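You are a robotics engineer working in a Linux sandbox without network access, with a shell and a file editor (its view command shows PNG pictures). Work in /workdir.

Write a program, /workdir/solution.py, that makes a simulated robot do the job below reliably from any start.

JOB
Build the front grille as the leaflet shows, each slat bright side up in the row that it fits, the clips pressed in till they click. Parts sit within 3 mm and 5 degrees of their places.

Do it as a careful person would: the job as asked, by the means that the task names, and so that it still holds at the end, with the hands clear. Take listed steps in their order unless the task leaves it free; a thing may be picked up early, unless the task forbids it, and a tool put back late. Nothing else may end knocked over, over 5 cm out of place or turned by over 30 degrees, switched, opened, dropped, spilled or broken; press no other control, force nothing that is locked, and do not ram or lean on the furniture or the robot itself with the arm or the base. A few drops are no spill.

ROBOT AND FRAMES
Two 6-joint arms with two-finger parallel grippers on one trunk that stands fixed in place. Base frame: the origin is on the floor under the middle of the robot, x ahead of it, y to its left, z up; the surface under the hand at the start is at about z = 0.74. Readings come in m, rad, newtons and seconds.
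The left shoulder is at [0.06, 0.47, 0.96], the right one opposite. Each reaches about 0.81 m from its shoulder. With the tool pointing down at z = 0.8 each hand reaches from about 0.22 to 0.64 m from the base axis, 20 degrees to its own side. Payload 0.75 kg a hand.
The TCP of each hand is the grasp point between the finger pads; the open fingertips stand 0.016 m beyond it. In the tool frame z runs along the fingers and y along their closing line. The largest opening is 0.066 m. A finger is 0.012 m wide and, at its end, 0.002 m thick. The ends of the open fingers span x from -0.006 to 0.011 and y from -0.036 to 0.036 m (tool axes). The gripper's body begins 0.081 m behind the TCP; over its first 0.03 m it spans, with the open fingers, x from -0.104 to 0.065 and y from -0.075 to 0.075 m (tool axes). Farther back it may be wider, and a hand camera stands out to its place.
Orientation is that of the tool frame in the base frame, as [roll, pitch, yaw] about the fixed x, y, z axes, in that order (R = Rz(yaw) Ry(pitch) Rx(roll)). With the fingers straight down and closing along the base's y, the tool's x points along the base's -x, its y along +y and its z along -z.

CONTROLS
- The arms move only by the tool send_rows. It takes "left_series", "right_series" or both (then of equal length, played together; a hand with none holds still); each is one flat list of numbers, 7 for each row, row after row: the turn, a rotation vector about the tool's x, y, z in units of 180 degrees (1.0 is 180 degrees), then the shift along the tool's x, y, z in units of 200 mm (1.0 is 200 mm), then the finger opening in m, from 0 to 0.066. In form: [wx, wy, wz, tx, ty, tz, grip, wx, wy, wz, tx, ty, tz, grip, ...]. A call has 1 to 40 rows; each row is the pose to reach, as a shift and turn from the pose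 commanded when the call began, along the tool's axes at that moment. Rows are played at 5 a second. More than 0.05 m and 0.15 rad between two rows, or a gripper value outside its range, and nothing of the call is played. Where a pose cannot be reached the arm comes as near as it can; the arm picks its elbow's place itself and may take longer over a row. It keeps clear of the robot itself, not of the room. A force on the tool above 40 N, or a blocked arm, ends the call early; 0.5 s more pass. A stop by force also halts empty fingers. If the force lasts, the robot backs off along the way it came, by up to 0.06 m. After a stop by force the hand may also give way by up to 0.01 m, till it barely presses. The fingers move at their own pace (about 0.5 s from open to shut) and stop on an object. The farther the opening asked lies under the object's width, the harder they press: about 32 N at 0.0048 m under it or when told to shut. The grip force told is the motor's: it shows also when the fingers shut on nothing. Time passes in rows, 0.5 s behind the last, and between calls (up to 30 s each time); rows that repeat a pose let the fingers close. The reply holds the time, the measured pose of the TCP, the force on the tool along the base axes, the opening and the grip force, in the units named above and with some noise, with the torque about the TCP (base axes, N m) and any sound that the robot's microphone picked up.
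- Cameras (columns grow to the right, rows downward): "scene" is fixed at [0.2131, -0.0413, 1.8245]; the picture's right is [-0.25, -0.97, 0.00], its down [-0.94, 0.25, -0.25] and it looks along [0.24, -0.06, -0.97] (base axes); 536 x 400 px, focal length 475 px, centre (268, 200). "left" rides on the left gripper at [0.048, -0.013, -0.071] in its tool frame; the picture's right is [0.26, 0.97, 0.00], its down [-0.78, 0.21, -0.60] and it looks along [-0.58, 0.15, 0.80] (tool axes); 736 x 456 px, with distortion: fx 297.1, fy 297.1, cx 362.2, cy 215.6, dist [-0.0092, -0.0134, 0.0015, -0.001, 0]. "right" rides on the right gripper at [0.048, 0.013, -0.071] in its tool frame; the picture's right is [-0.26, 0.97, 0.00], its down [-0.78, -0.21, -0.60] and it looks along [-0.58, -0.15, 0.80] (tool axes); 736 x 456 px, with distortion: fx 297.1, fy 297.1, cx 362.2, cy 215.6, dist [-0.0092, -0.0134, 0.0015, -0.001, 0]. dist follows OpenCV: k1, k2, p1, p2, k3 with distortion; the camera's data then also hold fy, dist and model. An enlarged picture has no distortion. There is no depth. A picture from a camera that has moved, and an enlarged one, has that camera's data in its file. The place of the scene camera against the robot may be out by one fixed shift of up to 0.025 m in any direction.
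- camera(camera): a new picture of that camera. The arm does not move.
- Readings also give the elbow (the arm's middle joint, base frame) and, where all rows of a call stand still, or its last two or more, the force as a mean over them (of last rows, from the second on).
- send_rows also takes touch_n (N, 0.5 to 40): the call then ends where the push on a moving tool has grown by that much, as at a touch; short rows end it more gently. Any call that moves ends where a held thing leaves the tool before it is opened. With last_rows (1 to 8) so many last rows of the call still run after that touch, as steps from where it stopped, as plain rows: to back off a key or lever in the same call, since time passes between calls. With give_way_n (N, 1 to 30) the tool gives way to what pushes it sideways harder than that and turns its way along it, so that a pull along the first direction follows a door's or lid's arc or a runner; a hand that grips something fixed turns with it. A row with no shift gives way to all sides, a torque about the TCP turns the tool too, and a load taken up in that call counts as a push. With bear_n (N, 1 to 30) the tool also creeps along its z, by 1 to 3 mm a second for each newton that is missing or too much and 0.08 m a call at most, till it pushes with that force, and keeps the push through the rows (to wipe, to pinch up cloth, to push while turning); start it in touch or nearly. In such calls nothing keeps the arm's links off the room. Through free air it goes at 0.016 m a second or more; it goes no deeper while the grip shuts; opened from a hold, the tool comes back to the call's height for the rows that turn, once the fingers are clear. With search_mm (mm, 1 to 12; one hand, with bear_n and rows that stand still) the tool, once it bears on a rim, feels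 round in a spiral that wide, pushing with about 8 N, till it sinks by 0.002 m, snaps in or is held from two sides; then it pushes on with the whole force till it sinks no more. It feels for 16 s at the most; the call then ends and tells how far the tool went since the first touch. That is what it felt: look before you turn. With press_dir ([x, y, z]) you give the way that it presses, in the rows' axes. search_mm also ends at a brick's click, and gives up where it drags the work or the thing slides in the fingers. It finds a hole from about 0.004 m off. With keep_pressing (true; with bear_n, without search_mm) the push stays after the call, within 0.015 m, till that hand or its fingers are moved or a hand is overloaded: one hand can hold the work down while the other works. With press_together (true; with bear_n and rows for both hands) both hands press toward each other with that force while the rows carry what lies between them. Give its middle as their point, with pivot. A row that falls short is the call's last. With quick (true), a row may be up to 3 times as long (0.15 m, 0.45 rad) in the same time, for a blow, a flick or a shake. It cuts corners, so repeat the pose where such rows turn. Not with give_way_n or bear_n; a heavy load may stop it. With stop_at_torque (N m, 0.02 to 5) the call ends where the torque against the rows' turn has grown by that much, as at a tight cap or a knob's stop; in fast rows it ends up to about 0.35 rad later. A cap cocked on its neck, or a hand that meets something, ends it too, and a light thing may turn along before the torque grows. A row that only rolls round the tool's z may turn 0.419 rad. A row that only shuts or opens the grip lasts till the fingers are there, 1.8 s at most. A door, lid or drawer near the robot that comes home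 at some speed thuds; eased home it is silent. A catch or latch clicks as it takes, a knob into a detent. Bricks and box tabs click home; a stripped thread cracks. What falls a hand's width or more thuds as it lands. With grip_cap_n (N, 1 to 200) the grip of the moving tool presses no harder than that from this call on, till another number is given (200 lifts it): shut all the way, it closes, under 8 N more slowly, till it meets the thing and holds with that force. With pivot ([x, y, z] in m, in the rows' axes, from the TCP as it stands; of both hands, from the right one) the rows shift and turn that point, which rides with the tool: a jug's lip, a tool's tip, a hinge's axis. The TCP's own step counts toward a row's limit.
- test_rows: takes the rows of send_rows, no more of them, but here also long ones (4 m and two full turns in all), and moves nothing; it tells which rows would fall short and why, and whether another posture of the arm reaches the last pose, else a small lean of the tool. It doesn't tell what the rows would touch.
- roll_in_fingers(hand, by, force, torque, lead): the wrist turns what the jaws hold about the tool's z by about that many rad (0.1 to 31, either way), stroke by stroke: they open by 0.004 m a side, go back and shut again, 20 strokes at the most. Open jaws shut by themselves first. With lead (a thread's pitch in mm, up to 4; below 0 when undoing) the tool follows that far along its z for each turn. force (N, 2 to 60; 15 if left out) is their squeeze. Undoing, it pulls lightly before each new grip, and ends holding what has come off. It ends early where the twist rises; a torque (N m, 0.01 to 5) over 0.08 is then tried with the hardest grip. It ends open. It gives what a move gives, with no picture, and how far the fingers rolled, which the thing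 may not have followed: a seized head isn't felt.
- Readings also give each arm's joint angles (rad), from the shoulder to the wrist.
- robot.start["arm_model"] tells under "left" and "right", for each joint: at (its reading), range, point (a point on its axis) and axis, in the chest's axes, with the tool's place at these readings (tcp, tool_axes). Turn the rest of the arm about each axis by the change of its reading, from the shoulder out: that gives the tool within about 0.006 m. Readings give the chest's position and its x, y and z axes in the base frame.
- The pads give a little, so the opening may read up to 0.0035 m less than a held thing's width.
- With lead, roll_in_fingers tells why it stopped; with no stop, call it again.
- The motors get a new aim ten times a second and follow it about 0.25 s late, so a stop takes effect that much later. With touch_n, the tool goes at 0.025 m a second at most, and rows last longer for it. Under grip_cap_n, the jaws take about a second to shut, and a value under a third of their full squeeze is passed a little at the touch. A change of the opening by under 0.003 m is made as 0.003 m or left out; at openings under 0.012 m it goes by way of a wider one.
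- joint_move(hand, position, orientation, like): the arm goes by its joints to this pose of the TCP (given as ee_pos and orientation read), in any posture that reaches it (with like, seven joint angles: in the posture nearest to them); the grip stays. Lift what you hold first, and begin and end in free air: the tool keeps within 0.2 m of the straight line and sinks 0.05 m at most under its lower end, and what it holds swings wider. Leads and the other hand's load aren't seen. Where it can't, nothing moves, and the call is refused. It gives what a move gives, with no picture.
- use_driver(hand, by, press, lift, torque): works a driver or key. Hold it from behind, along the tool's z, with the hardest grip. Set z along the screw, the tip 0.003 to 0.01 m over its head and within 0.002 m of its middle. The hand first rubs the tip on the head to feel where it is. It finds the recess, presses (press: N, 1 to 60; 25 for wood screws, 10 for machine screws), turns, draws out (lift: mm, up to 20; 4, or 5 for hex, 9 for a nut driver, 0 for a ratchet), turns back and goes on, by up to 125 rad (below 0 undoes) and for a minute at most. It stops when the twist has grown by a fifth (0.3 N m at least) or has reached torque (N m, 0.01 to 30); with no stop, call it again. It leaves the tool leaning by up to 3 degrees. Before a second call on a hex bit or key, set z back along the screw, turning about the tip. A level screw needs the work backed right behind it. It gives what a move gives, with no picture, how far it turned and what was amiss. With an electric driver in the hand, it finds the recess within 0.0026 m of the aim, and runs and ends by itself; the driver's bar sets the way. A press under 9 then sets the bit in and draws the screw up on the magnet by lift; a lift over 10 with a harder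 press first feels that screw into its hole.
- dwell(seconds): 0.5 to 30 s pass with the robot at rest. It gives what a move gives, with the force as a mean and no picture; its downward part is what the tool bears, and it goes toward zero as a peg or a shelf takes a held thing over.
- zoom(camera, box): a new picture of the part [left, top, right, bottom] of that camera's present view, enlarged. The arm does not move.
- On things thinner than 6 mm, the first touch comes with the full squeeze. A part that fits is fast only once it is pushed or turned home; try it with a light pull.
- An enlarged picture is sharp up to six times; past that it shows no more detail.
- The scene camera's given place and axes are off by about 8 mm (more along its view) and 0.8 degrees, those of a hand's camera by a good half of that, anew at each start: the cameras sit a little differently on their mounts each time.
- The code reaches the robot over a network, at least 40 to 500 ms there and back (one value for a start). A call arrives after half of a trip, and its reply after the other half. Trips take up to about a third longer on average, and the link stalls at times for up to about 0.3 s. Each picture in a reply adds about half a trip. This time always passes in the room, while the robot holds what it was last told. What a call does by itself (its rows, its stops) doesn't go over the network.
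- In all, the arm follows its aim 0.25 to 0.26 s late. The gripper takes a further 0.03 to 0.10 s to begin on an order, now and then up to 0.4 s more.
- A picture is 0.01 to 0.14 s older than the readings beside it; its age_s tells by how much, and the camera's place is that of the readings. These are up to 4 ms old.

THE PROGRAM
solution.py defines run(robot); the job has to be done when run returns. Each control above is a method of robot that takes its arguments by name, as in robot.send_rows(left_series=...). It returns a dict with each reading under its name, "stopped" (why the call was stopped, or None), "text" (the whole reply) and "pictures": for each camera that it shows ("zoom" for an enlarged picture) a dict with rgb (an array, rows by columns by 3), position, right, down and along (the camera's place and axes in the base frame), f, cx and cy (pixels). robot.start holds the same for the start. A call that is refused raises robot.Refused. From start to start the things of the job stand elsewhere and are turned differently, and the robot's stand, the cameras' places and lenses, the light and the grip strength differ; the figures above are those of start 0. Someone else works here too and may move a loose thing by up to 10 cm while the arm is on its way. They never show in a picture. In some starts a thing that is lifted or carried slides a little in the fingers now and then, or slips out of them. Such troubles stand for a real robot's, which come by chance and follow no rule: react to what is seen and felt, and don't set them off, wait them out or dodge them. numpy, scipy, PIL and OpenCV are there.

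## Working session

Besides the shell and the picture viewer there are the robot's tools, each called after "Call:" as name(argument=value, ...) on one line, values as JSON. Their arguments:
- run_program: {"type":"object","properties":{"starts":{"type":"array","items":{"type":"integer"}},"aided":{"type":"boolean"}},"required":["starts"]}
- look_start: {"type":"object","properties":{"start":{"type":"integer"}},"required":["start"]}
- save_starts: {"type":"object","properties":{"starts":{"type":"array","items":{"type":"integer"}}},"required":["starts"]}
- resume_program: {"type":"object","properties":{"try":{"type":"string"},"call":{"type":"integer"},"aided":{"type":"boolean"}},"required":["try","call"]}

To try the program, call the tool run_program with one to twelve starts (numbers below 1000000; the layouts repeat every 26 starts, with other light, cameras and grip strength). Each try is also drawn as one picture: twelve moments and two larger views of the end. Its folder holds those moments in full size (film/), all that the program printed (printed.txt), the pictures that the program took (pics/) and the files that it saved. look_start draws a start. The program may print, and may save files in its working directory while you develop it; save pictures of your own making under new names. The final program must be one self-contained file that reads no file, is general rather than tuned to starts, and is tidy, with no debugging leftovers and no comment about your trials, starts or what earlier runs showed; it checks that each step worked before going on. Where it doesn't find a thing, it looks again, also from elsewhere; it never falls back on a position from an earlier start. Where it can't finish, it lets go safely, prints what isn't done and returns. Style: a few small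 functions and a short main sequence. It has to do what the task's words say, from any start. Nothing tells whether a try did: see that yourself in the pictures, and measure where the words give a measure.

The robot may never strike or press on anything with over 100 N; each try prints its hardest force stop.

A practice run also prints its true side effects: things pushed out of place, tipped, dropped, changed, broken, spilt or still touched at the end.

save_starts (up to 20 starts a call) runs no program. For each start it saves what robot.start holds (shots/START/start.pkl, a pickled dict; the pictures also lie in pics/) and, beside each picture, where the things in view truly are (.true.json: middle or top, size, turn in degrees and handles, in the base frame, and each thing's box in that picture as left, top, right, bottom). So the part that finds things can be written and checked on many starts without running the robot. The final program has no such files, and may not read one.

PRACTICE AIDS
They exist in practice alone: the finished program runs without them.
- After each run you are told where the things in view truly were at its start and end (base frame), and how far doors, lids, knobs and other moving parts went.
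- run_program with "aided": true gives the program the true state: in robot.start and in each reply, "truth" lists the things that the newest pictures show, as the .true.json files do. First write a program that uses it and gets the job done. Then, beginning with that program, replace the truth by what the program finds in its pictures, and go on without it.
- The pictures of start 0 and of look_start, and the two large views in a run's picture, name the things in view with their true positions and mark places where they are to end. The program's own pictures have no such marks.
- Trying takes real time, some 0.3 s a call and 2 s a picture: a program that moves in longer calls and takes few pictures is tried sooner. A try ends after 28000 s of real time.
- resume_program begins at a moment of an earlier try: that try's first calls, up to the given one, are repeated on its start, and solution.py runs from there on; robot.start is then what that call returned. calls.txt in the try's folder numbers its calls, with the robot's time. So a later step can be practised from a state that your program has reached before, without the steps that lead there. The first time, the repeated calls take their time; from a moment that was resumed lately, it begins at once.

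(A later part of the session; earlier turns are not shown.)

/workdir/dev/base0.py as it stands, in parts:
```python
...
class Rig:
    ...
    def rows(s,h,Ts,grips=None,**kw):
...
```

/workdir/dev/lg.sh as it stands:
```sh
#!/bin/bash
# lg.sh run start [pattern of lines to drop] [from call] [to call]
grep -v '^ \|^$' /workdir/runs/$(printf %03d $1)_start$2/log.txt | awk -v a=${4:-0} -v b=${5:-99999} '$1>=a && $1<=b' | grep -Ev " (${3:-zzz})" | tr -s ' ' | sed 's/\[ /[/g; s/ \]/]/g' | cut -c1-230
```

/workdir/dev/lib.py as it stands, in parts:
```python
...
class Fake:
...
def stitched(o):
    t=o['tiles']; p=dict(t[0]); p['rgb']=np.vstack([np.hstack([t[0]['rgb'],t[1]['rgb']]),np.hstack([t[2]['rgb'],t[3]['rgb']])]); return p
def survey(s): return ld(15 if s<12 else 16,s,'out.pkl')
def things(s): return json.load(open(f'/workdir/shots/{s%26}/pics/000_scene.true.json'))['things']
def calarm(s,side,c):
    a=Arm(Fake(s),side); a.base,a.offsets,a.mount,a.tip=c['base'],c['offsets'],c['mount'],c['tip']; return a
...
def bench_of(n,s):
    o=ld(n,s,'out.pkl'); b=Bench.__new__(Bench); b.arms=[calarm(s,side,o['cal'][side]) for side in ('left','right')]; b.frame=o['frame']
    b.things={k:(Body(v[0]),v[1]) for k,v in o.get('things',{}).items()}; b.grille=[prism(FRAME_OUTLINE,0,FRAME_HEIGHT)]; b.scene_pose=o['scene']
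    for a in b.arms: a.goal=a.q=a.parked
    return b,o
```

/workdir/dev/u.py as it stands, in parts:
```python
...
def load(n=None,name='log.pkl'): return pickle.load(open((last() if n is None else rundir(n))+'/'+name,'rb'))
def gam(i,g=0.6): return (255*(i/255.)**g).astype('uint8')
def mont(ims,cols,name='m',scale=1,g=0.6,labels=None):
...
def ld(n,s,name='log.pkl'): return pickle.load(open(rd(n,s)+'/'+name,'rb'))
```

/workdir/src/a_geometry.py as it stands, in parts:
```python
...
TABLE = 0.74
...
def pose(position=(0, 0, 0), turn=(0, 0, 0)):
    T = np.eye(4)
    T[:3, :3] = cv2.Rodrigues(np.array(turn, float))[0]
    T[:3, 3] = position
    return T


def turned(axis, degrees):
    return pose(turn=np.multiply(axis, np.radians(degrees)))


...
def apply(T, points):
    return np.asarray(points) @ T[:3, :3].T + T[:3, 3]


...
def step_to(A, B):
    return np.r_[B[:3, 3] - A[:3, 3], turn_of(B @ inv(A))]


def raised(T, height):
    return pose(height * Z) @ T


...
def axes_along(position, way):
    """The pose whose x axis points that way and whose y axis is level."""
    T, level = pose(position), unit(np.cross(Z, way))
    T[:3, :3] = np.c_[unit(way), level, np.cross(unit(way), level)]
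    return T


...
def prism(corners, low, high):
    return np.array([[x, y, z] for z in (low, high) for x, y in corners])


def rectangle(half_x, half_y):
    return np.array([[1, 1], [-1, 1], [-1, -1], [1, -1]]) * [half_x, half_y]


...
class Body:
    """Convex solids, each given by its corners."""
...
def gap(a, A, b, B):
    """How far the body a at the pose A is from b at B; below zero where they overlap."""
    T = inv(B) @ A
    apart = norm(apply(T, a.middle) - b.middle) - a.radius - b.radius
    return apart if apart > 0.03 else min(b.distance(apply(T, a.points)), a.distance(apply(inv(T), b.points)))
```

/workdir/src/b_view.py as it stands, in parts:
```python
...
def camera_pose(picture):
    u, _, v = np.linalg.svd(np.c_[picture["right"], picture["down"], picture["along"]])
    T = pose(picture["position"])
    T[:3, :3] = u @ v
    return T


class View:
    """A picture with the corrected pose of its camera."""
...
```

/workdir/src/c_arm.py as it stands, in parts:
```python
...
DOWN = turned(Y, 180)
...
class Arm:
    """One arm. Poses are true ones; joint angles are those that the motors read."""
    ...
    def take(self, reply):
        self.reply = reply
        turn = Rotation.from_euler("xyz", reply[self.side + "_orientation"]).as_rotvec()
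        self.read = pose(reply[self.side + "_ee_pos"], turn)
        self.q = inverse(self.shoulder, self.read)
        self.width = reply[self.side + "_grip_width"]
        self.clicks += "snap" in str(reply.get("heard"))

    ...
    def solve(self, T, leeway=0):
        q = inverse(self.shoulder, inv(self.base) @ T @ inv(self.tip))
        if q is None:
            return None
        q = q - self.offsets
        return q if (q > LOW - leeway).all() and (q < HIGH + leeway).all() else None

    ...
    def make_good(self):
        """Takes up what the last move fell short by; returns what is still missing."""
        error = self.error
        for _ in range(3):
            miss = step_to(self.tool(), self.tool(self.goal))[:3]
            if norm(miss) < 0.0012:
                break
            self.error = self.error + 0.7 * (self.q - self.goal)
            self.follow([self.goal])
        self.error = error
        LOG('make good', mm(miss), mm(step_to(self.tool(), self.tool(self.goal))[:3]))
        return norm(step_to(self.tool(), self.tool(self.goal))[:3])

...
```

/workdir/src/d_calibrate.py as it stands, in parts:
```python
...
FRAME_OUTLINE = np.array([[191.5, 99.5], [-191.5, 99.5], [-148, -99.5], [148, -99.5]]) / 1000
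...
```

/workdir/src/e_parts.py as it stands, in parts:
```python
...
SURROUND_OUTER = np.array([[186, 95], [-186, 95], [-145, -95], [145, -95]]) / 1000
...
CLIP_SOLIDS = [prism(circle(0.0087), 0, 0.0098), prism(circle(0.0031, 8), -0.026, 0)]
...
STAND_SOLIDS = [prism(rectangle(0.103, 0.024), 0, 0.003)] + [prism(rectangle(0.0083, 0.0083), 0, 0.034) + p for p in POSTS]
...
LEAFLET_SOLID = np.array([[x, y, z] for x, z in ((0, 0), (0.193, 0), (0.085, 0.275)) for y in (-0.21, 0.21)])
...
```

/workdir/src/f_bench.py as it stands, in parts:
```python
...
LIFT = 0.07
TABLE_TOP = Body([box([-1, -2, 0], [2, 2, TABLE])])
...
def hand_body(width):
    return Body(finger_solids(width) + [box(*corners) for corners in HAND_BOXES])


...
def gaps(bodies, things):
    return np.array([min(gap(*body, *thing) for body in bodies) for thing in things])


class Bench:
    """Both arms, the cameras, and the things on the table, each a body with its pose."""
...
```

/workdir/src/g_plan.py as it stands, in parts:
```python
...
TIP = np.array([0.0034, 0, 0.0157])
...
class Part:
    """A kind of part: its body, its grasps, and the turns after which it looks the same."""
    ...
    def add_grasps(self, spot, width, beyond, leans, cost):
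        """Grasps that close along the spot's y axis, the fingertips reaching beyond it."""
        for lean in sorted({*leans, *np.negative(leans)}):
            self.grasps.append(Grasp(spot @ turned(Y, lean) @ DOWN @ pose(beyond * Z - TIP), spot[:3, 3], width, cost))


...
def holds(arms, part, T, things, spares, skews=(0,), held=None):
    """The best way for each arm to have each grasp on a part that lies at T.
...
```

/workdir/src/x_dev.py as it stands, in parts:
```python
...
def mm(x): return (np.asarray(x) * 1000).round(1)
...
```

```bash
cd /workdir/dev && (time python3 e6.py 1 26 27 30 32 34 36 &  python3 e6.py 2 37 38 39 40 41 42; wait) 2>&1 | tail -8; python3 -c "
import pickle,numpy as np
np.set_printoptions(precision=2,suppress=True,linewidth=200)
R=np.array(pickle.load(open('/tmp/e6_1.pkl','rb'))+pickle.load(open('/tmp/e6_2.pkl','rb')));C=R[:,6:]
print(len(R))
for name,cols in (('rim',[0]),('rim+shank',[0,1]),('+axial',[0,1,2]),('+face',[0,1,3]),('+faceT',[0,1,3,4]),('+face15',[0,1,3,4,5]),('+face30',[0,1,3,4,5,6]),('all',range(8)),('face only',[3,4])):
    m=C[:,list(cols)].min(1); print(name,[(m>t).sum() for t in (6,10,15,20,30)])
m=C[:,[0,1,3,4]].min(1); print(R[m>10])
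"
```

```text
real	0m34.960s
user	0m34.662s
sys	0m0.075s
120
rim [np.int64(85), np.int64(68), np.int64(53), np.int64(39), np.int64(31)]
rim+shank [np.int64(77), np.int64(57), np.int64(43), np.int64(25), np.int64(19)]
+axial [np.int64(75), np.int64(54), np.int64(40), np.int64(24), np.int64(19)]
+face [np.int64(64), np.int64(52), np.int64(39), np.int64(23), np.int64(18)]
+faceT [np.int64(57), np.int64(46), np.int64(34), np.int64(19), np.int64(14)]
+face15 [np.int64(57), np.int64(46), np.int64(34), np.int64(19), np.int64(14)]
+face30 [np.int64(57), np.int64(46), np.int64(34), np.int64(18), np.int64(14)]
all [np.int64(57), np.int64(45), np.int64(33), np.int64(18), np.int64(14)]
face only [np.int64(68), np.int64(63), np.int64(52), np.int64(49), np.int64(40)]
[[27.    0.06 -0.02  0.92  0.33  0.22 45.   45.   45.   45.   45.   45.   45.   39.81]
 [27.    0.07  0.03 -0.15 -0.96  0.22 45.   45.   45.   39.96 10.78 36.77 45.   45.  ]
 [27.    0.04  0.03 -0.95 -0.21  0.22 11.65 45.   45.   45.   45.   45.   31.58 32.28]
 [27.    0.09 -0.03 -0.09 -0.97  0.22 17.8  19.84 45.   25.97 26.65 45.   45.   21.94]
 [27.    0.07 -0.03  0.86  0.46  0.22 29.89 45.   45.   45.   45.   45.   45.   26.17]
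 [27.    0.04 -0.03 -0.58 -0.78  0.22 30.94 45.   45.   45.   45.   45.   45.   45.  ]
 [30.    0.05  0.01 -0.66 -0.71  0.22 32.49 26.12 45.   45.   45.   45.   45.   27.96]
 [30.    0.1  -0.02 -0.94  0.26  0.22 45.   45.   45.   45.   45.   45.   45.   45.  ]
 [30.    0.04 -0.03 -0.87 -0.45  0.22 22.24 19.25 45.   45.   45.   45.   45.   29.24]
 [32.    0.05  0.   -0.78  0.58  0.22 45.   45.   45.   45.   45.   45.   45.   45.  ]
 [32.   -0.06 -0.01 -0.97  0.11  0.22 45.   25.38 45.   45.   23.77 39.77 18.94 28.03]
 [32.    0.05 -0.   -0.94  0.25  0.22 45.   45.   45.   45.   30.64 45.   45.   45.  ]
 [32.    0.08 -0.04 -0.92 -0.32  0.22 45.   45.   45.   45.   45.   45.   45.   45.  ]
 [32.   -0.01 -0.01 -0.14 -0.96  0.22 15.54 17.05 45.   45.   45.   45.   45.   25.35]
 [32.   -0.07 -0.02  0.37 -0.9   0.22 33.55 16.66 45.   26.3  45.   39.61 45.   23.63]
 [34.    0.07  0.02  0.55 -0.8   0.22 21.28 13.39 45.   45.   45.   45.   45.   21.21]
 [34.    0.05  0.    0.6  -0.77  0.22 17.94 17.67 45.   45.   45.   45.   45.   25.35]
 [34.    0.01 -0.03  0.32  0.92  0.22 37.07 28.56 45.   45.   37.16 45.   45.   27.38]
 [34.    0.04 -0.02 -0.7   0.68  0.22 45.   45.   45.   45.   14.7  30.67 45.   45.  ]
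 [34.   -0.09 -0.03 -0.9   0.38  0.22 11.36 18.78 45.   45.   20.16 20.66 45.   23.7 ]
 [34.    0.09  0.02  0.84 -0.49  0.22 15.74 10.53 45.   45.   45.   14.75 45.   20.64]
 [34.    0.02 -0.02 -0.97 -0.05  0.22 30.44 45.   45.   45.   45.   45.   45.   45.  ]
 [36.   -0.04 -0.03  0.97  0.01  0.22 45.   45.   45.   45.   45.   45.   45.   45.  ]
 [36.   -0.02 -0.04 -0.54  0.81  0.22 45.   45.   45.   45.   45.   45.   45.   45.  ]
 [36.   -0.06 -0.01 -0.15 -0.96  0.22 16.08 45.   45.   45.   45.   45.   45.   45.  ]
 [36.    0.07 -0.04 -0.59  0.77  0.22 45.   45.   45.   45.   45.   45.   45.   45.  ]
 [36.    0.05 -0.03 -0.88  0.43  0.22 15.69 45.   45.   45.   45.   45.   45.   45.  ]
 [36.    0.02 -0.02 -0.52 -0.82  0.22 45.   45.   45.   45.   45.   45.   45.   45.  ]
 [37.    0.04 -0.03 -0.76  0.6   0.22 45.   19.52 38.37 13.71 11.55 16.13 13.65 23.29]
 [38.   -0.08 -0.04  0.95  0.22  0.22 15.35 36.12 45.   45.   45.   45.   45.   27.75]
 [38.    0.05 -0.01 -0.96 -0.18  0.22 45.   45.   45.   45.   45.   45.   45.   45.  ]
 [38.   -0.07 -0.03  0.9  -0.37  0.22 45.   38.27 45.   13.46 27.03 36.36 45.   30.68]
 [38.   -0.08 -0.04  0.49  0.84  0.22 15.94 39.86 45.   45.   45.   45.   45.   25.28]
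 [39.    0.07 -0.03 -0.35  0.91  0.22 36.43 45.   45.   45.   25.56 45.   33.3  21.32]
 [39.   -0.06 -0.   -0.92 -0.32  0.22 30.19 45.   45.   45.   45.   45.   45.   45.  ]
 [39.   -0.06 -0.    0.85 -0.47  0.22 45.   16.58 45.   45.   45.   45.   45.   24.75]
 [40.    0.01  0.02 -0.97 -0.07  0.22 15.74 24.87 45.   45.   14.04 38.27 21.73 26.01]
 [40.    0.01 -0.02 -0.87  0.45  0.22 15.48 45.   45.   45.   23.92 45.   45.   32.03]
 [40.   -0.06 -0.02  0.21 -0.95  0.22 15.83 30.78 45.   45.   25.07 45.   45.   28.91]
 [40.    0.06 -0.03 -0.22  0.95  0.22 18.3  45.   45.   37.84 45.   45.   45.   32.06]
 [40.    0.09 -0.02  0.94 -0.25  0.22 45.   17.55  7.59 45.   45.   26.74 45.   18.76]
 [40.    0.09 -0.02 -0.86 -0.46  0.22 14.89 45.   45.   45.   45.   45.   45.   30.11]
 [41.   -0.05 -0.   -0.83 -0.51  0.22 19.79 45.   45.   45.   45.   45.   45.   45.  ]
 [41.   -0.06 -0.   -0.83  0.5   0.22 45.   45.   45.   45.   45.   45.   45.   45.  ]
 [41.    0.06  0.01 -0.97 -0.09  0.22 11.51 45.   45.   45.   33.77 45.   45.   45.  ]
 [42.   -0.02 -0.02  0.92 -0.32  0.22 11.61 45.   13.22 36.63 14.06 24.74 15.72 32.21]]
```

```bash
cd /workdir/dev && cat e4.py; python3 - <<'EOF'
from lib import *
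t=things(4); print([x for x in t if 'clip' in x['name']][:2])
for s in range(26):
    t=things(s); st=[x for x in t if 'stand' in x['name']]; cl=[x for x in t if x['name']=='push clip']
    fr=[x for x in t if 'frame' in x['name']][0]
    if not st: print(s,'no stand'); continue
    st=st[0]; key='middle'
    S=pose(st[key])@turned(Z,st['turn_deg'] if 'turn_deg' in st else st['turn'])
    print(s,np.round(st[key][:2],2),round(st[key][0]-fr[key][0],3),[(mm(apply(inv(S),c[key])).round().astype(int).tolist(),round((c.get('turn_deg',c.get('turn'))-st.get('turn_deg',st.get('turn'))+180)%360-180)) for c in cl if c[key][2]<0.76])
EOF
```

```text
from lib import *
part=clip_part()
for s in map(int,sys.argv[1:]):
    b,o=bench_of(31,s); seen=[]
    grille=Body([prism(FRAME_OUTLINE,0,0.029),prism(SURROUND_OUTER,0,0.036)]),b.frame; fx=[grille,*b.things.values()]
    for _,cl in o['clips']:
        for T in cl or []:
            if T[2,2]>0.99 or any(norm((T-S)[:3,3])<0.01 for S in seen): continue
            seen.append(T); out=[]; t=time.time()
            for sk in ((0,),(15,-15),(30,-30),(45,-45)):
                h=min(holds(b.arms,part,T,fx,[0.012,0.007],sk),key=lambda h:h.cost,default=None)
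                out.append('%.0f%s'%(h.cost,'hs'[h.grasp.width<0.01] if h.grasp.width<0.03 else 'a') if h else '--')
            L=inv(b.things['stand'][1])@T
            print(s,T[:2,3].round(2),mm(L[:3,3]).round(),round(np.degrees(np.arctan2(-L[1,2],-L[0,2]))),*out,'%.0fs'%(time.time()-t),flush=True)
[{'name': 'push clip', 'centre': [0.622, 0.029, 0.747], 'size': [0.018, 0.018, 0.038], 'yaw': 145.0, 'tilt': 77, 'foot_top_z': [0.73, 0.763], 'box': [200, 130, 212, 143]}, {'name': 'push clip', 'centre': [0.583, -0.112, 0.752], 'size': [0.018, 0.018, 0.038], 'yaw': 171.0, 'tilt': 77, 'foot_top_z': [0.739, 0.765], 'box': [259, 138, 266, 152]}]Traceback (most recent call last):
  File "<stdin>", line 8, in <module>
KeyError: 'middle'
```

```bash
cd /workdir/dev && python3 - <<'EOF'
from lib import *
ims=[];lab=[]
for s in range(26):
    t=things(s); st=[x for x in t if 'stand' in x['name']]; cl=[x for x in t if x['name']=='push clip']
    fr=[x for x in t if 'frame' in x['name']][0]
    if not st: print(s,'no stand'); continue
    st=st[0]; key='centre'
    S=pose(st[key])@turned(Z,st['yaw'])
    print(s,np.round(st[key][:2],2),st['yaw'],round(st[key][0]-fr[key][0],3),[(mm(apply(inv(S),c[key])).round().astype(int).tolist(),round((c['yaw']-st['yaw']+180)%360-180)) for c in cl if c[key][2]<0.76])
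    p=stitched(survey(s)); v=View(p,camera_pose(p)); b=np.array(st['box'])*2; u=((b[:2]+b[2:])/2).astype(int)
    im=gam(p['rgb'])[max(0,u[1]-75):u[1]+65,max(0,u[0]-150):u[0]+150]; ims.append(cv2.resize(im,(450,210),interpolation=cv2.INTER_CUBIC)); lab.append(str(s))
mont(ims,4,g=1,labels=lab)
EOF
```

```text
0 [ 0.57 -0.15] -90.0 0.181 [([-170, -3, -10], -29), ([45, 0, -5], -99), ([21, 76, -10], 83)]
1 [ 0.57 -0.08] -89.0 0.155 [([-9, 3, -5], -95), ([173, 68, -10], 140)]
2 [ 0.55 -0.03] -89.0 0.15 [([-134, 29, -10], 18)]
3 no stand
4 [ 0.58 -0.12] -108.0 0.185 [([-155, -3, -10], -107), ([-8, 4, -5], -81), ([132, 58, -10], -119)]
5 [ 0.61 -0.1 ] -90.0 0.189 [([159, -35, -10], 91)]
6 [ 0.62 -0.1 ] -90.0 0.174 [([-102, -16, -8], 67), ([138, -35, -10], -92), ([164, 3, -10], -106)]
7 [ 0.64 -0.12] -75.0 0.193 [([-184, 29, -10], 46)]
8 [ 0.64 -0.12] -92.0 0.227 [([-132, -73, -10], -1), ([-8, -8, -5], 22), ([14, -6, -5], 74), ([89, -16, -5], 155)]
9 [ 0.55 -0.04] -96.0 0.182 [([-140, -23, -10], 64)]
10 [0.61 0.01] -86.0 0.226 [([-146, -2, -10], 169), ([-45, -5, -5], -92)]
11 [ 0.6 -0.2] -77.0 0.193 [([-152, 5, -10], 25), ([62, 20, -5], -153)]
12 [ 0.6  -0.08] -60.0 0.216 [([-116, 68, -10], 31), ([-44, 0, -5], 114)]
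13 [0.62 0.1 ] -90.0 0.206 [([-141, -16, -10], 40), ([43, -2, -5], 97), ([130, -11, -10], 150)]
14 [ 0.61 -0.09] -66.0 0.211 [([-198, 66, -10], 134), ([-57, -7, -5], -109), ([36, 12, -5], 159)]
15 [0.59 0.07] -95.0 0.189 [([-147, -13, -10], 110), ([106, -20, -8], 104)]
16 [ 0.62 -0.24] -103.0 0.175 [([-198, -60, -10], -38), ([-51, -2, -5], -74)]
17 [ 0.62 -0.13] -96.0 0.163 [([-204, 6, -10], 99), ([110, 6, -8], 87)]
18 [0.58 0.01] -78.0 0.18 [([-64, 7, -5], 55), ([8, 5, -5], -75)]
19 [0.6  0.01] -69.0 0.204 [([-90, 13, -5], 169)]
20 [ 0.64 -0.17] -103.0 0.222 [([-202, -84, -10], -109), ([-59, -6, -5], 179), ([33, -15, -5], 151)]
21 [ 0.57 -0.15] -90.0 0.193 [([-69, 73, -10], -48), ([-50, -5, -5], 92), ([30, 86, -10], 156)]
22 no stand
23 [ 0.6  -0.02] -70.0 0.2 [([-152, -28, -10], 8), ([-13, -20, -8], 79), ([106, -6, -8], -65), ([171, -39, -10], -52)]
24 [0.57 0.03] -79.0 0.174 [([-11, -15, -5], 70), ([45, -10, -5], 92), ([168, -20, -10], 9)]Traceback (most recent call last):
  File "<stdin>", line 10, in <module>
  File "/workdir/dev/lib.py", line 24, in survey
    def survey(s): return ld(15 if s<12 else 16,s,'out.pkl')
                          ~~^^^^^^^^^^^^^^^^^^^^^^^^^^^^^^^^
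  File "/workdir/dev/u.py", line 18, in ld
    def ld(n,s,name='log.pkl'): return pickle.load(open(rd(n,s)+'/'+name,'rb'))
                                                   ~~~~^^^^^^^^^^^^^^^^^^^^^^^
FileNotFoundError: [Errno 2] No such file or directory: '/workdir/runs/016_start24/out.pkl'
```

View /workdir/tmp/m.png

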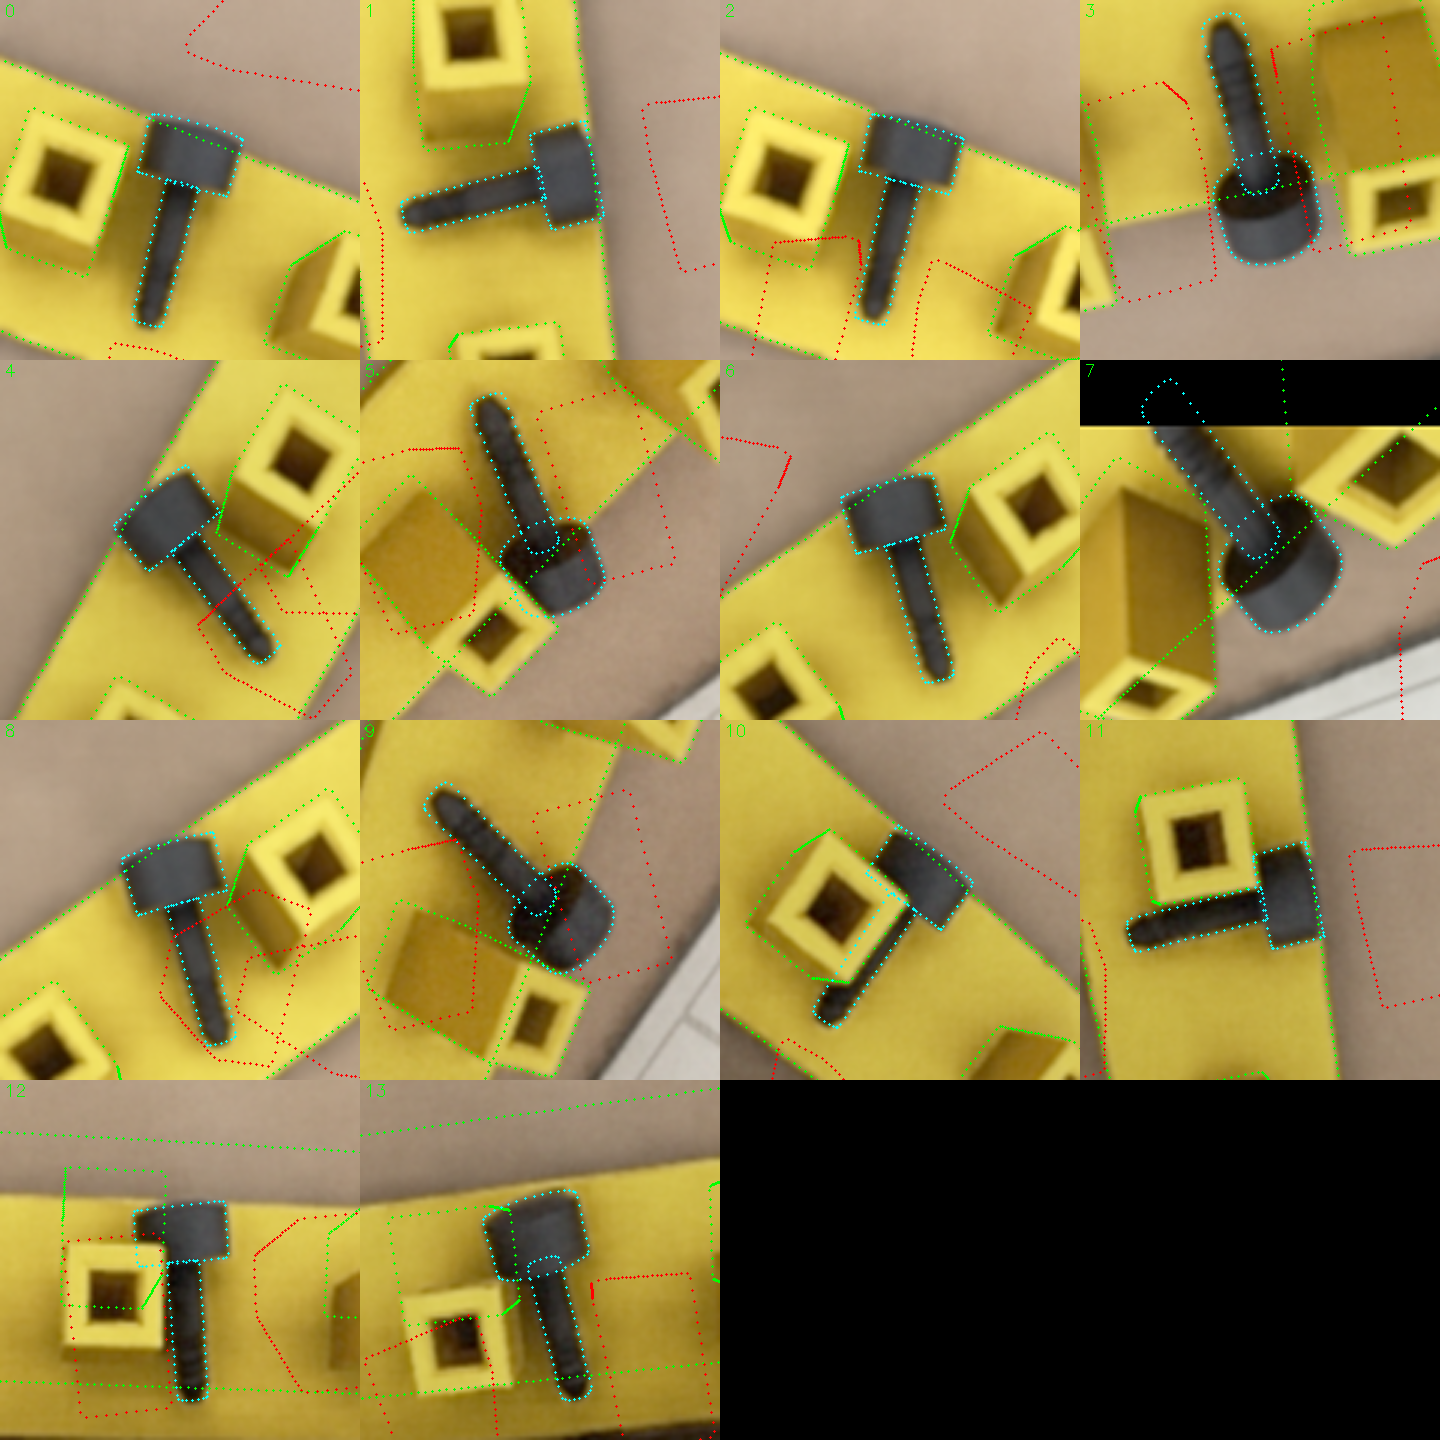

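```bash
cd /workdir/dev && cat > e7.py <<'EOF'
from lib import *
R=np.array(pickle.load(open('/tmp/e6_1.pkl','rb'))+pickle.load(open('/tmp/e6_2.pkl','rb'))); m=R[:,6:][:,[0,1,3,4]].min(1); R=R[m>15]; m=m[m>15]
rng=np.random.default_rng(0); clip=Body(CLIP_SOLIDS); stand=Body([prism(rectangle(0.103,0.024),0,0.005)]+STAND_SOLIDS[1:])
k=int(sys.argv[1])
for r,c in list(zip(R,m))[k::2]:
    s=int(r[0]); b,o=bench_of(31,s); S=b.things['stand'][1]; x,y=r[1:3]
    head=apply(S,[x,y,0.0125 if abs(y)<0.024 else 0.0095]); T=axes_along(head,-r[3:6])@turned(Y,-90)@pose(-0.005*Z)
    grille=Body([prism(FRAME_OUTLINE,0,0.029),prism(SURROUND_OUTER,0,0.038)]),b.frame; fx=[grille,(stand,S),b.things['leaflet'],(TABLE_TOP,np.eye(4))]
    best={0:(-1,),1:(-1,)}
    for i in range(9000):
        tilt=rng.uniform(-1,1,2)
        if norm(tilt)>0.98: continue
        A=pose(turn=[*tilt,0])@turned(Z,rng.uniform(0,360))@DOWN
        if abs(A[2,1])>0.45: continue
        tool=pose(head)@A@pose([rng.uniform(-0.003,0.003),0,rng.uniform(-0.004,0.002)]-TIP)
        ca=abs(A[:3,1]@T[:3,2]); w=0.0174*np.sqrt(1-ca*ca)+0.0098*ca
        H=hand_body(round(w+0.006,3)); ok=any(a.solve(tool) is not None and a.solve(raised(tool,LIFT)) is not None for a in b.arms)
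        if not ok and i%6: continue
        g=gaps([(H,tool)],fx)
        if g.min()>best[int(ok)][0] and gap(H,tool,clip,T)>0.0005: best[int(ok)]=(g.min(),round(np.degrees(np.arccos(-A[2,2]))),round(np.degrees(np.arcsin(ca))),int(g.argmin()))
    print(s,head[:2].round(2),mm([x,y]).round(),round(c),'reach',mm(best[1][0]),best[1][1:],'any',mm(best[0][0]),flush=True)
EOF
(python3 e7.py 0 > /tmp/a0 & python3 e7.py 1 > /tmp/a1; wait); cat /tmp/a0 /tmp/a1 | sort -n
```

```text
27 [ 0.6  -0.02] [ 57. -25.] 45 reach 2.5 (29, 36, 1) any 7.1
27 [ 0.6  -0.04] [ 38. -26.] 31 reach 1.2 (32, 34, 1) any 7.3
27 [ 0.61 -0.01] [ 66. -35.] 30 reach 3.0 (42, 7, 1) any 9.7
27 [0.6  0.02] [ 93. -28.] 18 reach 2.6 (55, 38, 1) any 7.8
30 [ 0.6  -0.08] [45. 12.] 26 reach 4.7 (23, 53, 1) any 5.6
30 [ 0.64 -0.1 ] [ 40. -30.] 19 reach 3.2 (27, 20, 1) any 8.1
30 [ 0.65 -0.04] [ 99. -20.] 45 reach 0.3 (46, 36, 1) any 9.0
32 [ 0.61 -0.02] [54.  2.] 45 reach 2.7 (30, 31, 1) any 5.4
32 [ 0.61 -0.03] [50. -5.] 31 reach -0.2 (35, 47, 1) any 5.3
32 [ 0.62 -0.09] [-11. -10.] 16 reach 2.6 (27, 18, 1) any 4.9
32 [ 0.62 -0.14] [-62.  -9.] 24 reach 3.6 (23, 54, 1) any 5.5
32 [ 0.63 -0.15] [-74. -22.] 17 reach 2.2 (23, 50, 1) any 1.6
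32 [0.65 0.  ] [ 81. -39.] 45 reach -1000 () any 10.0
34 [ 0.64 -0.07] [55.  2.] 18 reach -0.6 (53, 28, 1) any 6.2
34 [ 0.66 -0.11] [ 20. -19.] 30 reach -3.2 (41, 54, 1) any 5.6
34 [ 0.67 -0.12] [ 14. -27.] 29 reach -1.6 (43, 8, 1) any 6.0
36 [ 0.64 -0.05] [-57.  -7.] 16 reach -1.2 (38, 2, 1) any 5.8
36 [ 0.66 -0.03] [-42. -32.] 45 reach -8.9 (52, 1, 1) any 7.4
36 [ 0.67 -0.02] [-23. -38.] 45 reach -1000 () any 10.7
36 [0.64 0.03] [ 24. -20.] 45 reach 0.4 (42, 50, 1) any 5.8
36 [0.66 0.06] [ 51. -35.] 16 reach 2.3 (37, 11, 1) any 7.5
36 [0.66 0.07] [ 65. -35.] 45 reach 2.6 (35, 30, 1) any 6.9
38 [ 0.59 -0.03] [53. -7.] 45 reach 4.7 (22, 45, 1) any 6.8
38 [ 0.68 -0.12] [-78. -38.] 16 reach 3.4 (36, 22, 1) any 7.7
38 [ 0.68 -0.13] [-80. -37.] 15 reach 3.9 (35, 20, 1) any 8.0
39 [0.61 0.02] [-58.  -5.] 30 reach 1.4 (32, 49, 1) any 5.8
39 [0.61 0.02] [-63.  -4.] 17 reach 1.1 (34, 51, 1) any 6.0
39 [0.64 0.15] [ 66. -31.] 26 reach 5.7 (20, 40, 1) any 8.8
40 [ 0.61 -0.01] [ 89. -20.] 18 reach 1.2 (40, 50, 1) any 7.2
40 [ 0.63 -0.03] [ 64. -31.] 18 reach -1.4 (50, 11, 1) any 8.3
40 [ 0.64 -0.08] [ 10. -17.] 15 reach 2.4 (28, 4, 1) any 5.7
40 [ 0.67 -0.14] [-59. -19.] 16 reach 3.9 (25, 20, 1) any 6.4
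41 [ 0.58 -0.  ] [-51.  -2.] 20 reach 3.4 (26, 26, 1) any 6.0
41 [ 0.58 -0.01] [-62.  -2.] 45 reach 3.6 (27, 47, 1) any 5.3
```

```bash
cd /workdir/dev && cat > real.py <<'EOF'
from lib import *
def layout(s):
    t=things(s); get=lambda n:[x for x in t if n in x['name']]
    b=Bench.__new__(Bench); b.arms=[Arm(Fake(s),side) for side in ('left','right')]
    flat=lambda x:pose([*x['centre'][:2],TABLE])@turned(Z,x['yaw'])
    b.frame=flat(get('frame')[0]); b.things={}
    if get('stand'): b.things['stand']=Body(STAND_SOLIDS),flat(get('stand')[0])
    if get('leaflet'):
        L=get('leaflet')[0]; b.things['leaflet']=Body([LEAFLET_SOLID]),flat(L)@turned(Z,90)@pose(-0.0965*X)
    clips=[]
    for c in get('push clip'):
        if c['tilt']>45: clips.append(pose(c['centre'])@turned(Z,c['yaw'])@turned(Y,-c['tilt'])@pose(0.008*Z))
        else: clips.append(pose(c['centre'])@pose(0.008*Z))
    b.grille=[prism(FRAME_OUTLINE,0,0.029),prism(SURROUND_OUTER,0,0.036)]
    for a in b.arms: a.goal=a.q=a.parked
    return b,clips
EOF
cat > e8.py <<'EOF'
from real import *
def one(k):
    p=Part(CLIP_SOLIDS, range(0, 360, 15), 0.028, (0.0014, 0.0014))
    if k=='rim':
        for lean in (0, 12, 24, 33): p.add_grasps(pose((0.002 + 0.005 * np.sin(np.radians(lean))) * Z), 0.017, 0, [lean], 0)
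        p.add_grasps(pose(0.005 * Z), 0.017, 0.004, (42, 53, 65, 77, 90, 103, 113, 122), 1)
    if k=='rimS': p.add_grasps(pose(0.005 * Z), 0.017, 0.0015, (53, 65, 77, 90, 103), 0)
    if k=='shank':
        p.add_grasps(pose(-0.013 * Z), 0.0066, 0.0045, (77, 90, 103, 113, 122, 140, 160, 180), 0)
        p.add_grasps(pose(-0.019 * Z), 0.0066, 0.003, (45, 60, 68, 90, 103, 113, 122), 3)
    if k=='face':
        for roll in (90,76,104): p.add_grasps(pose(0.005 * Z) @ turned(X, roll), 0.0098, -0.004, [0], 0)
    return p
P={k:one(k) for k in ('rim','rimS','shank','face')}
for s in range(int(sys.argv[1]),26,2):
    b,clips=layout(s)
    if 'stand' not in b.things: continue
    for T in clips:
        if T[2,2]>0.9: continue
        S=b.things['stand'][1]; rows=[]
        for d in (0,0.12,-0.12):
            D=pose(d*S[:3,0]); fx=[(Body(b.grille),b.frame),(Body(STAND_SOLIDS),D@S)]+[v for k,v in b.things.items() if k!='stand']
            out=[min((h.cost for h in holds(b.arms,P[k],D@T,fx,[0.012,0.007],sk)),default=45) for k,sk in (('rim',(0,)),('shank',(0,)),('face',(0,)),('rimS',(0,)),('face',(15,-15,30,-30)),('rim',(15,-15,30,-30,45,-45)))[:6 if d==0 else 3]]
            rows.append(out)
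            if min(rows[0][:3])<8: break
        if min(rows[0][:3])>=8: print(s,T[:2,3].round(2),mm((inv(S)@T)[:3,3]).round(),np.int32(rows[0]),'moved',[int(min(r)) for r in rows[1:]],flush=True)
EOF
(python3 e8.py 0 > /tmp/a0 & python3 e8.py 1 > /tmp/a1; wait); cat /tmp/a0 /tmp/a1 | sort -n
```

```text
6 [0.6  0.01] [-105.  -23.    9.] [45 45 45 31 29 19] moved [1, 1]
12 [ 0.57 -0.05] [-41.  -7.  14.] [27 45 45 37 13 18] moved [20, 5]
14 [ 0.64 -0.13] [43. 10. 14.] [ 8 31 45  3 45 17] moved [8, 10]
16 [ 0.62 -0.03] [-204.  -55.    9.] [45 19 45 45 22 45] moved [1, 2]
18 [0.56 0.08] [-68.   1.  14.] [35 16 45 37 13 16] moved [5, 4]
20 [ 0.64 -0.12] [-52.  -6.  14.] [11 24 45  5 37 18] moved [2, 45]
25 [0.54 0.11] [-149.  -25.    9.] [20 14 25 25 19 26] moved [1, 0]
25 [0.58 0.03] [-67.   4.  14.] [45 45 33 45 45 25] moved [45, 5]
```

```bash
cd /workdir && for s in 26 27 30 32 36 44; do dev/lg.sh 35 $s | grep -E 'short|make good|closed' | awk '{printf "%s ", $0; if ($2=="closed") print ""}' | sed 's/make good/MG/g' | cut -c1-260; echo; done
```

```text
109 short -0.3 109 MG [0.5 0.3 0.3] [0.5 0.3 0.3] 110 closed right 19.5 20.0 [-0.7 0.1 -0.5 1.4 0.2 -1.] 
153 short -2.9 156 MG [-0.2 1.2 0.1] [-0.2 1.1 -0.] 157 closed right 16.1 17.0 [0.8 0.3 0. 1.7 1.7 -3.4] 
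227 short 0.0 227 MG [0.3 -0.8 -0.] [0.3 -0.8 -0.] 228 closed right 16.3 17.0 [-0.1 -1.1 0.1 2.6 -0.8 -6.] 
296 short -1.4 299 MG [1.1 -0.5 0.3] [-0.1 0.1 0.1] 300 closed right 16.4 17.0 [1.6 0.3 0. -2.1 3.4 -1.2] 
316 MG [-0.2 1.4 -1.] [0.4 0.9 -0.] 317 closed left 17.8 17.0 [-2.8 -2.6 -3.6 -9. -7.3 8.1] 
348 short 0.5 348 MG [1.1 0.1 -0.5] [1.1 0.1 -0.5] 349 closed right 36.5 38.0 [-0.4 -4.1 1.2 8.4 -3.7 4.5] 
363 MG [0.4 0.7 0.4] [0.4 0.7 0.4] 364 closed left 16.6 17.0 [-3.5 0.6 -5.5 -3.5 10.3 6.4] 
433 short 0.1 436 MG [0.8 -2. -0.1] [-0.7 -1.5 -0.4] 437 closed left 5.9 6.6 [0.7 1.4 0.5 -7.1 -2.6 -1.4] 
453 MG [1.5 -1.3 0.3] [-0.3 -2.1 -1.] 454 closed right 16.6 17.0 [-0.8 0.9 -2.2 -2.1 -0.1 0.] 

108 short 0.5 108 MG [0.1 -0.3 -0.5] [0.1 -0.3 -0.5] 109 closed right 19.4 20.0 [0.4 -0.3 0.2 1.2 2.1 -0.7] 
152 short 1.8 155 MG [1.6 2.1 3.9] [0.4 0.7 2.5] 156 closed right 16.3 17.0 [-1.5 0.6 -1.9 -2.6 -4.1 4.1] 
187 short -0.0 190 MG [0.8 -1.8 2.4] [0.8 -2. 2.6] 191 closed left 16.3 17.0 [-2.3 0.6 -1.1 -6.7 -5. -4.6] 
261 short 3.5 264 MG [-1.5 -0.5 -5.1] [-1.2 -0.1 -4.9] 290 short 2.7 293 MG [-0.8 -0.4 -3.9] [-2.4 -1.4 -4.5] 318 short -0.0 318 MG [-0.9 0.8 0.] [-0.9 0.8 0.] 319 closed right 16.3 17.0 [0.2 1.2 -0.4 -1.5 2.6 -0.2] 
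387 short 0.3 387 MG [0.3 0.2 -0.3] [0.3 0.2 -0.3] 388 closed right 16.0 17.0 [-0.1 -0.2 -0. 0.8 -3.2 9.4] 
466 short 2.6 469 MG [-2.9 -1.8 -5.4] [-0.3 0.3 -1.8] 470 closed right 9.1 38.0 [-1.4 -5.6 8. 17.9 -4.7 -0.2] 
507 short 2.3 510 MG [-1.3 -0.9 -3.4] [1.3 0.2 -1.9] 511 closed right 9.1 38.0 [0.6 -3.1 8.7 3.5 0.4 1.1] 
547 short 26.2 581 short 1.8 584 MG [0.3 -1.7 -0.7] [0. -1.8 -0.3] 585 closed right 17.9 17.0 [-0. -0.9 -0.1 3.2 2.8 2.4] 

108 short 1.6 109 MG [-0.3 -0.2 0.5] [-0.3 -0.2 0.5] 110 closed right 19.6 20.0 [0.7 0.2 -0.5 -0.4 2.6 0.1] 
154 short 2.0 154 MG [0.1 -0.6 0.] [0.1 -0.6 0.] 155 closed right 16.2 17.0 [0.3 -0.8 2.2 5.9 -2.2 2.4] 
224 short 4.9 227 MG [-0.8 1.1 -3.8] [-0.8 1.2 -3.8] 253 short 4.6 256 MG [-1. 2.5 -4.7] [-1.1 0.4 -6.] 282 short 9.1 308 short 10.5 

109 short 1.3 110 MG [0.5 0.1 -0.3] [0.5 0.1 -0.3] 111 closed right 19.5 20.0 [-0.9 0.3 0.4 -2.9 0.8 -3.4] 
155 short 2.4 158 MG [-0.9 0.7 -3.6] [-1. -0.9 -4.9] 183 short 0.4 186 MG [-1.3 0.8 0.9] [-1.3 0.8 1.1] 187 closed right 16.3 17.0 [0.5 0.1 -0.7 -1. 1.5 0.3] 
254 short 0.6 254 MG [0.5 0.4 -0.6] [0.5 0.4 -0.6] 255 closed right 5.8 6.6 [0.1 -0.4 0.3 -1. 0.7 1.7] 
268 MG [0.7 0.8 0.1] [0.7 0.8 0.1] 269 closed left 16.2 17.0 [0.5 0.4 -1.5 -6.4 6.5 1.4] 
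342 short 0.8 343 MG [-0.4 0.2 0.2] [-0.4 0.2 0.2] 344 closed left 17.8 17.0 [0.3 -0.2 -0.5 2.1 -2. 1.] 
375 short 8.0 401 short 7.5 427 short 7.4 

108 short 1.8 111 MG [2.1 -0.4 1.7] [2.9 -0.5 1.2] 112 closed right 19.5 20.0 [-2.9 -0.8 -0.9 3.2 -10.3 0.6] 
159 short 2.3 162 MG [-1.4 0.1 -3.8] [-0.8 -0.1 -3.2] 163 closed right 16.3 17.0 [3.3 0.1 4.1 -1.5 -4.5 -5.6] 
261 short -0.9 261 MG [0.3 -0. 0.9] [0.3 -0. 0.9] 262 closed right 16.3 17.0 [-0.2 -0. -0.8 2.6 -3. 4.1] 
331 short 0.4 331 MG [-0.5 -0. -0.4] [-0.5 -0. -0.4] 332 closed left 16.5 17.0 [0.2 1.9 0.1 -1.2 -0.4 -4.1] 
348 MG [-2.3 -0.6 -1.5] [-2.1 -1.1 -2.4] 349 closed right 16.6 17.0 [1.7 -0. -2.5 -15.2 -3.7 -11.4] 
431 short -0.0 434 MG [-0.4 1.4 -0.1] [-0.5 1.2 0.1] 435 closed left 36.4 38.0 [0.1 -0. -0.2 0.7 1.1 -2.4] 
448 MG [0.7 0.6 0.2] [0.7 0.6 0.2] 449 closed right 5.8 6.6 [1.9 -0.6 -1.2 -0.7 -6.4 -4.4] 
463 MG [0.1 0.3 0.5] [0.1 0.3 0.5] 464 closed left 16.4 17.0 [1.1 0.6 -5.4 11.6 4.3 -0.] 

108 short 1.3 109 MG [-0.7 0.4 0.2] [-0.7 0.4 0.2] 110 closed right 19.4 20.0 [0.5 -0.2 -0.3 1.1 1.5 -1.7] 
154 short 0.8 154 MG [-0.9 -0.1 -0.8] [-0.9 -0.1 -0.8] 155 closed left 16.2 17.0 [1.8 -0.8 -0. 3.1 1.7 3.6] 
225 short 1.6 228 MG [0.8 -0.5 2.4] [1.4 0.6 3.1] 229 closed right 16.0 17.0 [-3. 0.4 -1.5 1.4 -10.7 -0.3] 
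301 short 6.5 328 short 7.0 357 short 6.8 385 short 7.3 
```

```bash
cd /workdir/dev && cat > h1.py <<'EOF'
from lib import *
n=int(sys.argv[1])
for s,c0,c1 in eval(sys.argv[2]):
    o=ld(n,s,'out.pkl'); A=[calarm(s,side,o['cal'][side]) for side in ('left','right')]; print(s)
    ref=None
    for c in range(c1,c0-1,-1):
        if 'left_ee_pos' not in o['log'][c-1][2]: continue
        for a in A: a.take(o['log'][c-1][2])
        if ref is None: ref=[a.tool() for a in A]
    for c in range(c0,c1+1):
        name,kw,r=o['log'][c-1]
        if 'left_ee_pos' not in r: continue
        for a in A: a.take(r)
        print(c,[k[0] for k in kw if 'series' in k],'%.1f'%r['t'],*['| %s %s'%(mm(step_to(R,a.tool())[:3]),mm(a.width)) for a,R in zip(A,ref)])
EOF
python3 h1.py 35 "[(26,356,364),(36,455,464),(26,308,317)]"
```

```text
26
356 ['r'] 661.3 | [-188.8  749.4  161.8] 26.4 | [ 0.4 -2.3 -5.6] 36.5
357 ['l'] 662.4 | [-188.8  748.6  161.8] 29.4 | [ 0.4 -1.9 -5.1] 36.5
358 ['l'] 669.2 | [-9.5 51.6 32. ] 29.4 | [ 0.6 -1.2 -2.6] 36.5
359 ['l'] 671.5 | [-3.4 18.7 12. ] 29.4 | [ 0.5 -0.7 -1.9] 36.5
360 ['l'] 673.8 | [-3.5 18.9 11.7] 29.4 | [ 0.5 -0.5 -1. ] 36.5
361 ['l'] 676.0 | [-5.4 19.2 12.2] 29.4 | [ 0.5 -0.3 -0.5] 36.5
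362 ['l'] 677.9 | [-2.3  0.9  0.5] 29.4 | [ 0.4 -0.4 -0.3] 36.5
363 ['l'] 678.9 | [-1.2  0.1 -0.1] 29.4 | [ 0.4 -0.3 -0.1] 36.5
364 ['l'] 680.2 | [0. 0. 0.] 16.6 | [0. 0. 0.] 36.5
36
456 ['r'] 915.0 | [-179.3  757.3  162.5] 47.4 | [-0.9 -1.3 -5. ] 5.8
457 ['r'] 916.1 | [-179.3  757.3  162.7] 47.4 | [-0.8 -1.2 -4.5] 5.8
458 ['l'] 917.4 | [-179.7  757.4  162.9] 29.4 | [-1.1 -0.7 -3.6] 5.8
459 ['l'] 923.8 | [-10.1  55.7  26.5] 29.4 | [-0.5 -0.  -1.8] 5.8
460 ['l'] 926.1 | [-4.7 25.5  7.5] 29.4 | [-0.7 -0.  -1.3] 5.8
461 ['l'] 928.4 | [-2.7 21.7  8.4] 29.4 | [-0.7 -0.  -0.5] 5.8
462 ['l'] 930.8 | [-3.  21.3  9.7] 29.4 | [-0.7  0.1 -0.1] 5.8
463 ['l'] 932.7 | [-0.2  2.4 -2. ] 29.4 | [-0.5  0.5  0.3] 5.8
464 ['l'] 934.0 | [0. 0. 0.] 16.4 | [0. 0. 0.] 5.8
26
308 ['l'] 554.4 | [-191.8  753.1  165. ] 29.0 | [-0.2 -1.2 -4.7] 16.4
309 ['l'] 560.1 | [-6.9 51.2 30.7] 29.0 | [ 0.1 -0.3 -2.5] 16.4
310 ['l'] 562.3 | [-2.  21.6  8.7] 29.0 | [ 0.1  0.  -1.9] 16.4
311 ['l'] 564.6 | [-2.6 20.9 10.4] 29.0 | [ 0.2  0.1 -1.1] 16.4
312 ['l'] 566.8 | [-3.7 18.6 10.7] 29.0 | [ 0.2  0.1 -0.4] 16.4
313 ['l'] 568.7 | [-0.5  2.6 -0.4] 29.0 | [0.2 0.2 0. ] 16.4
314 ['l'] 569.7 | [ 1.5  0.9 -0.8] 28.7 | [ 2.2 -1.2  0.2] 16.5
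315 ['l'] 570.8 | [ 0.4  0.8 -1.1] 29.0 | [ 2.2 -1.2  0.4] 16.4
316 ['l'] 571.9 | [-0.1  1.3 -2. ] 29.0 | [ 2.1 -1.1  0.6] 16.4
317 ['l'] 577.7 | [0. 0. 0.] 17.8 | [0. 0. 0.] 16.4
```

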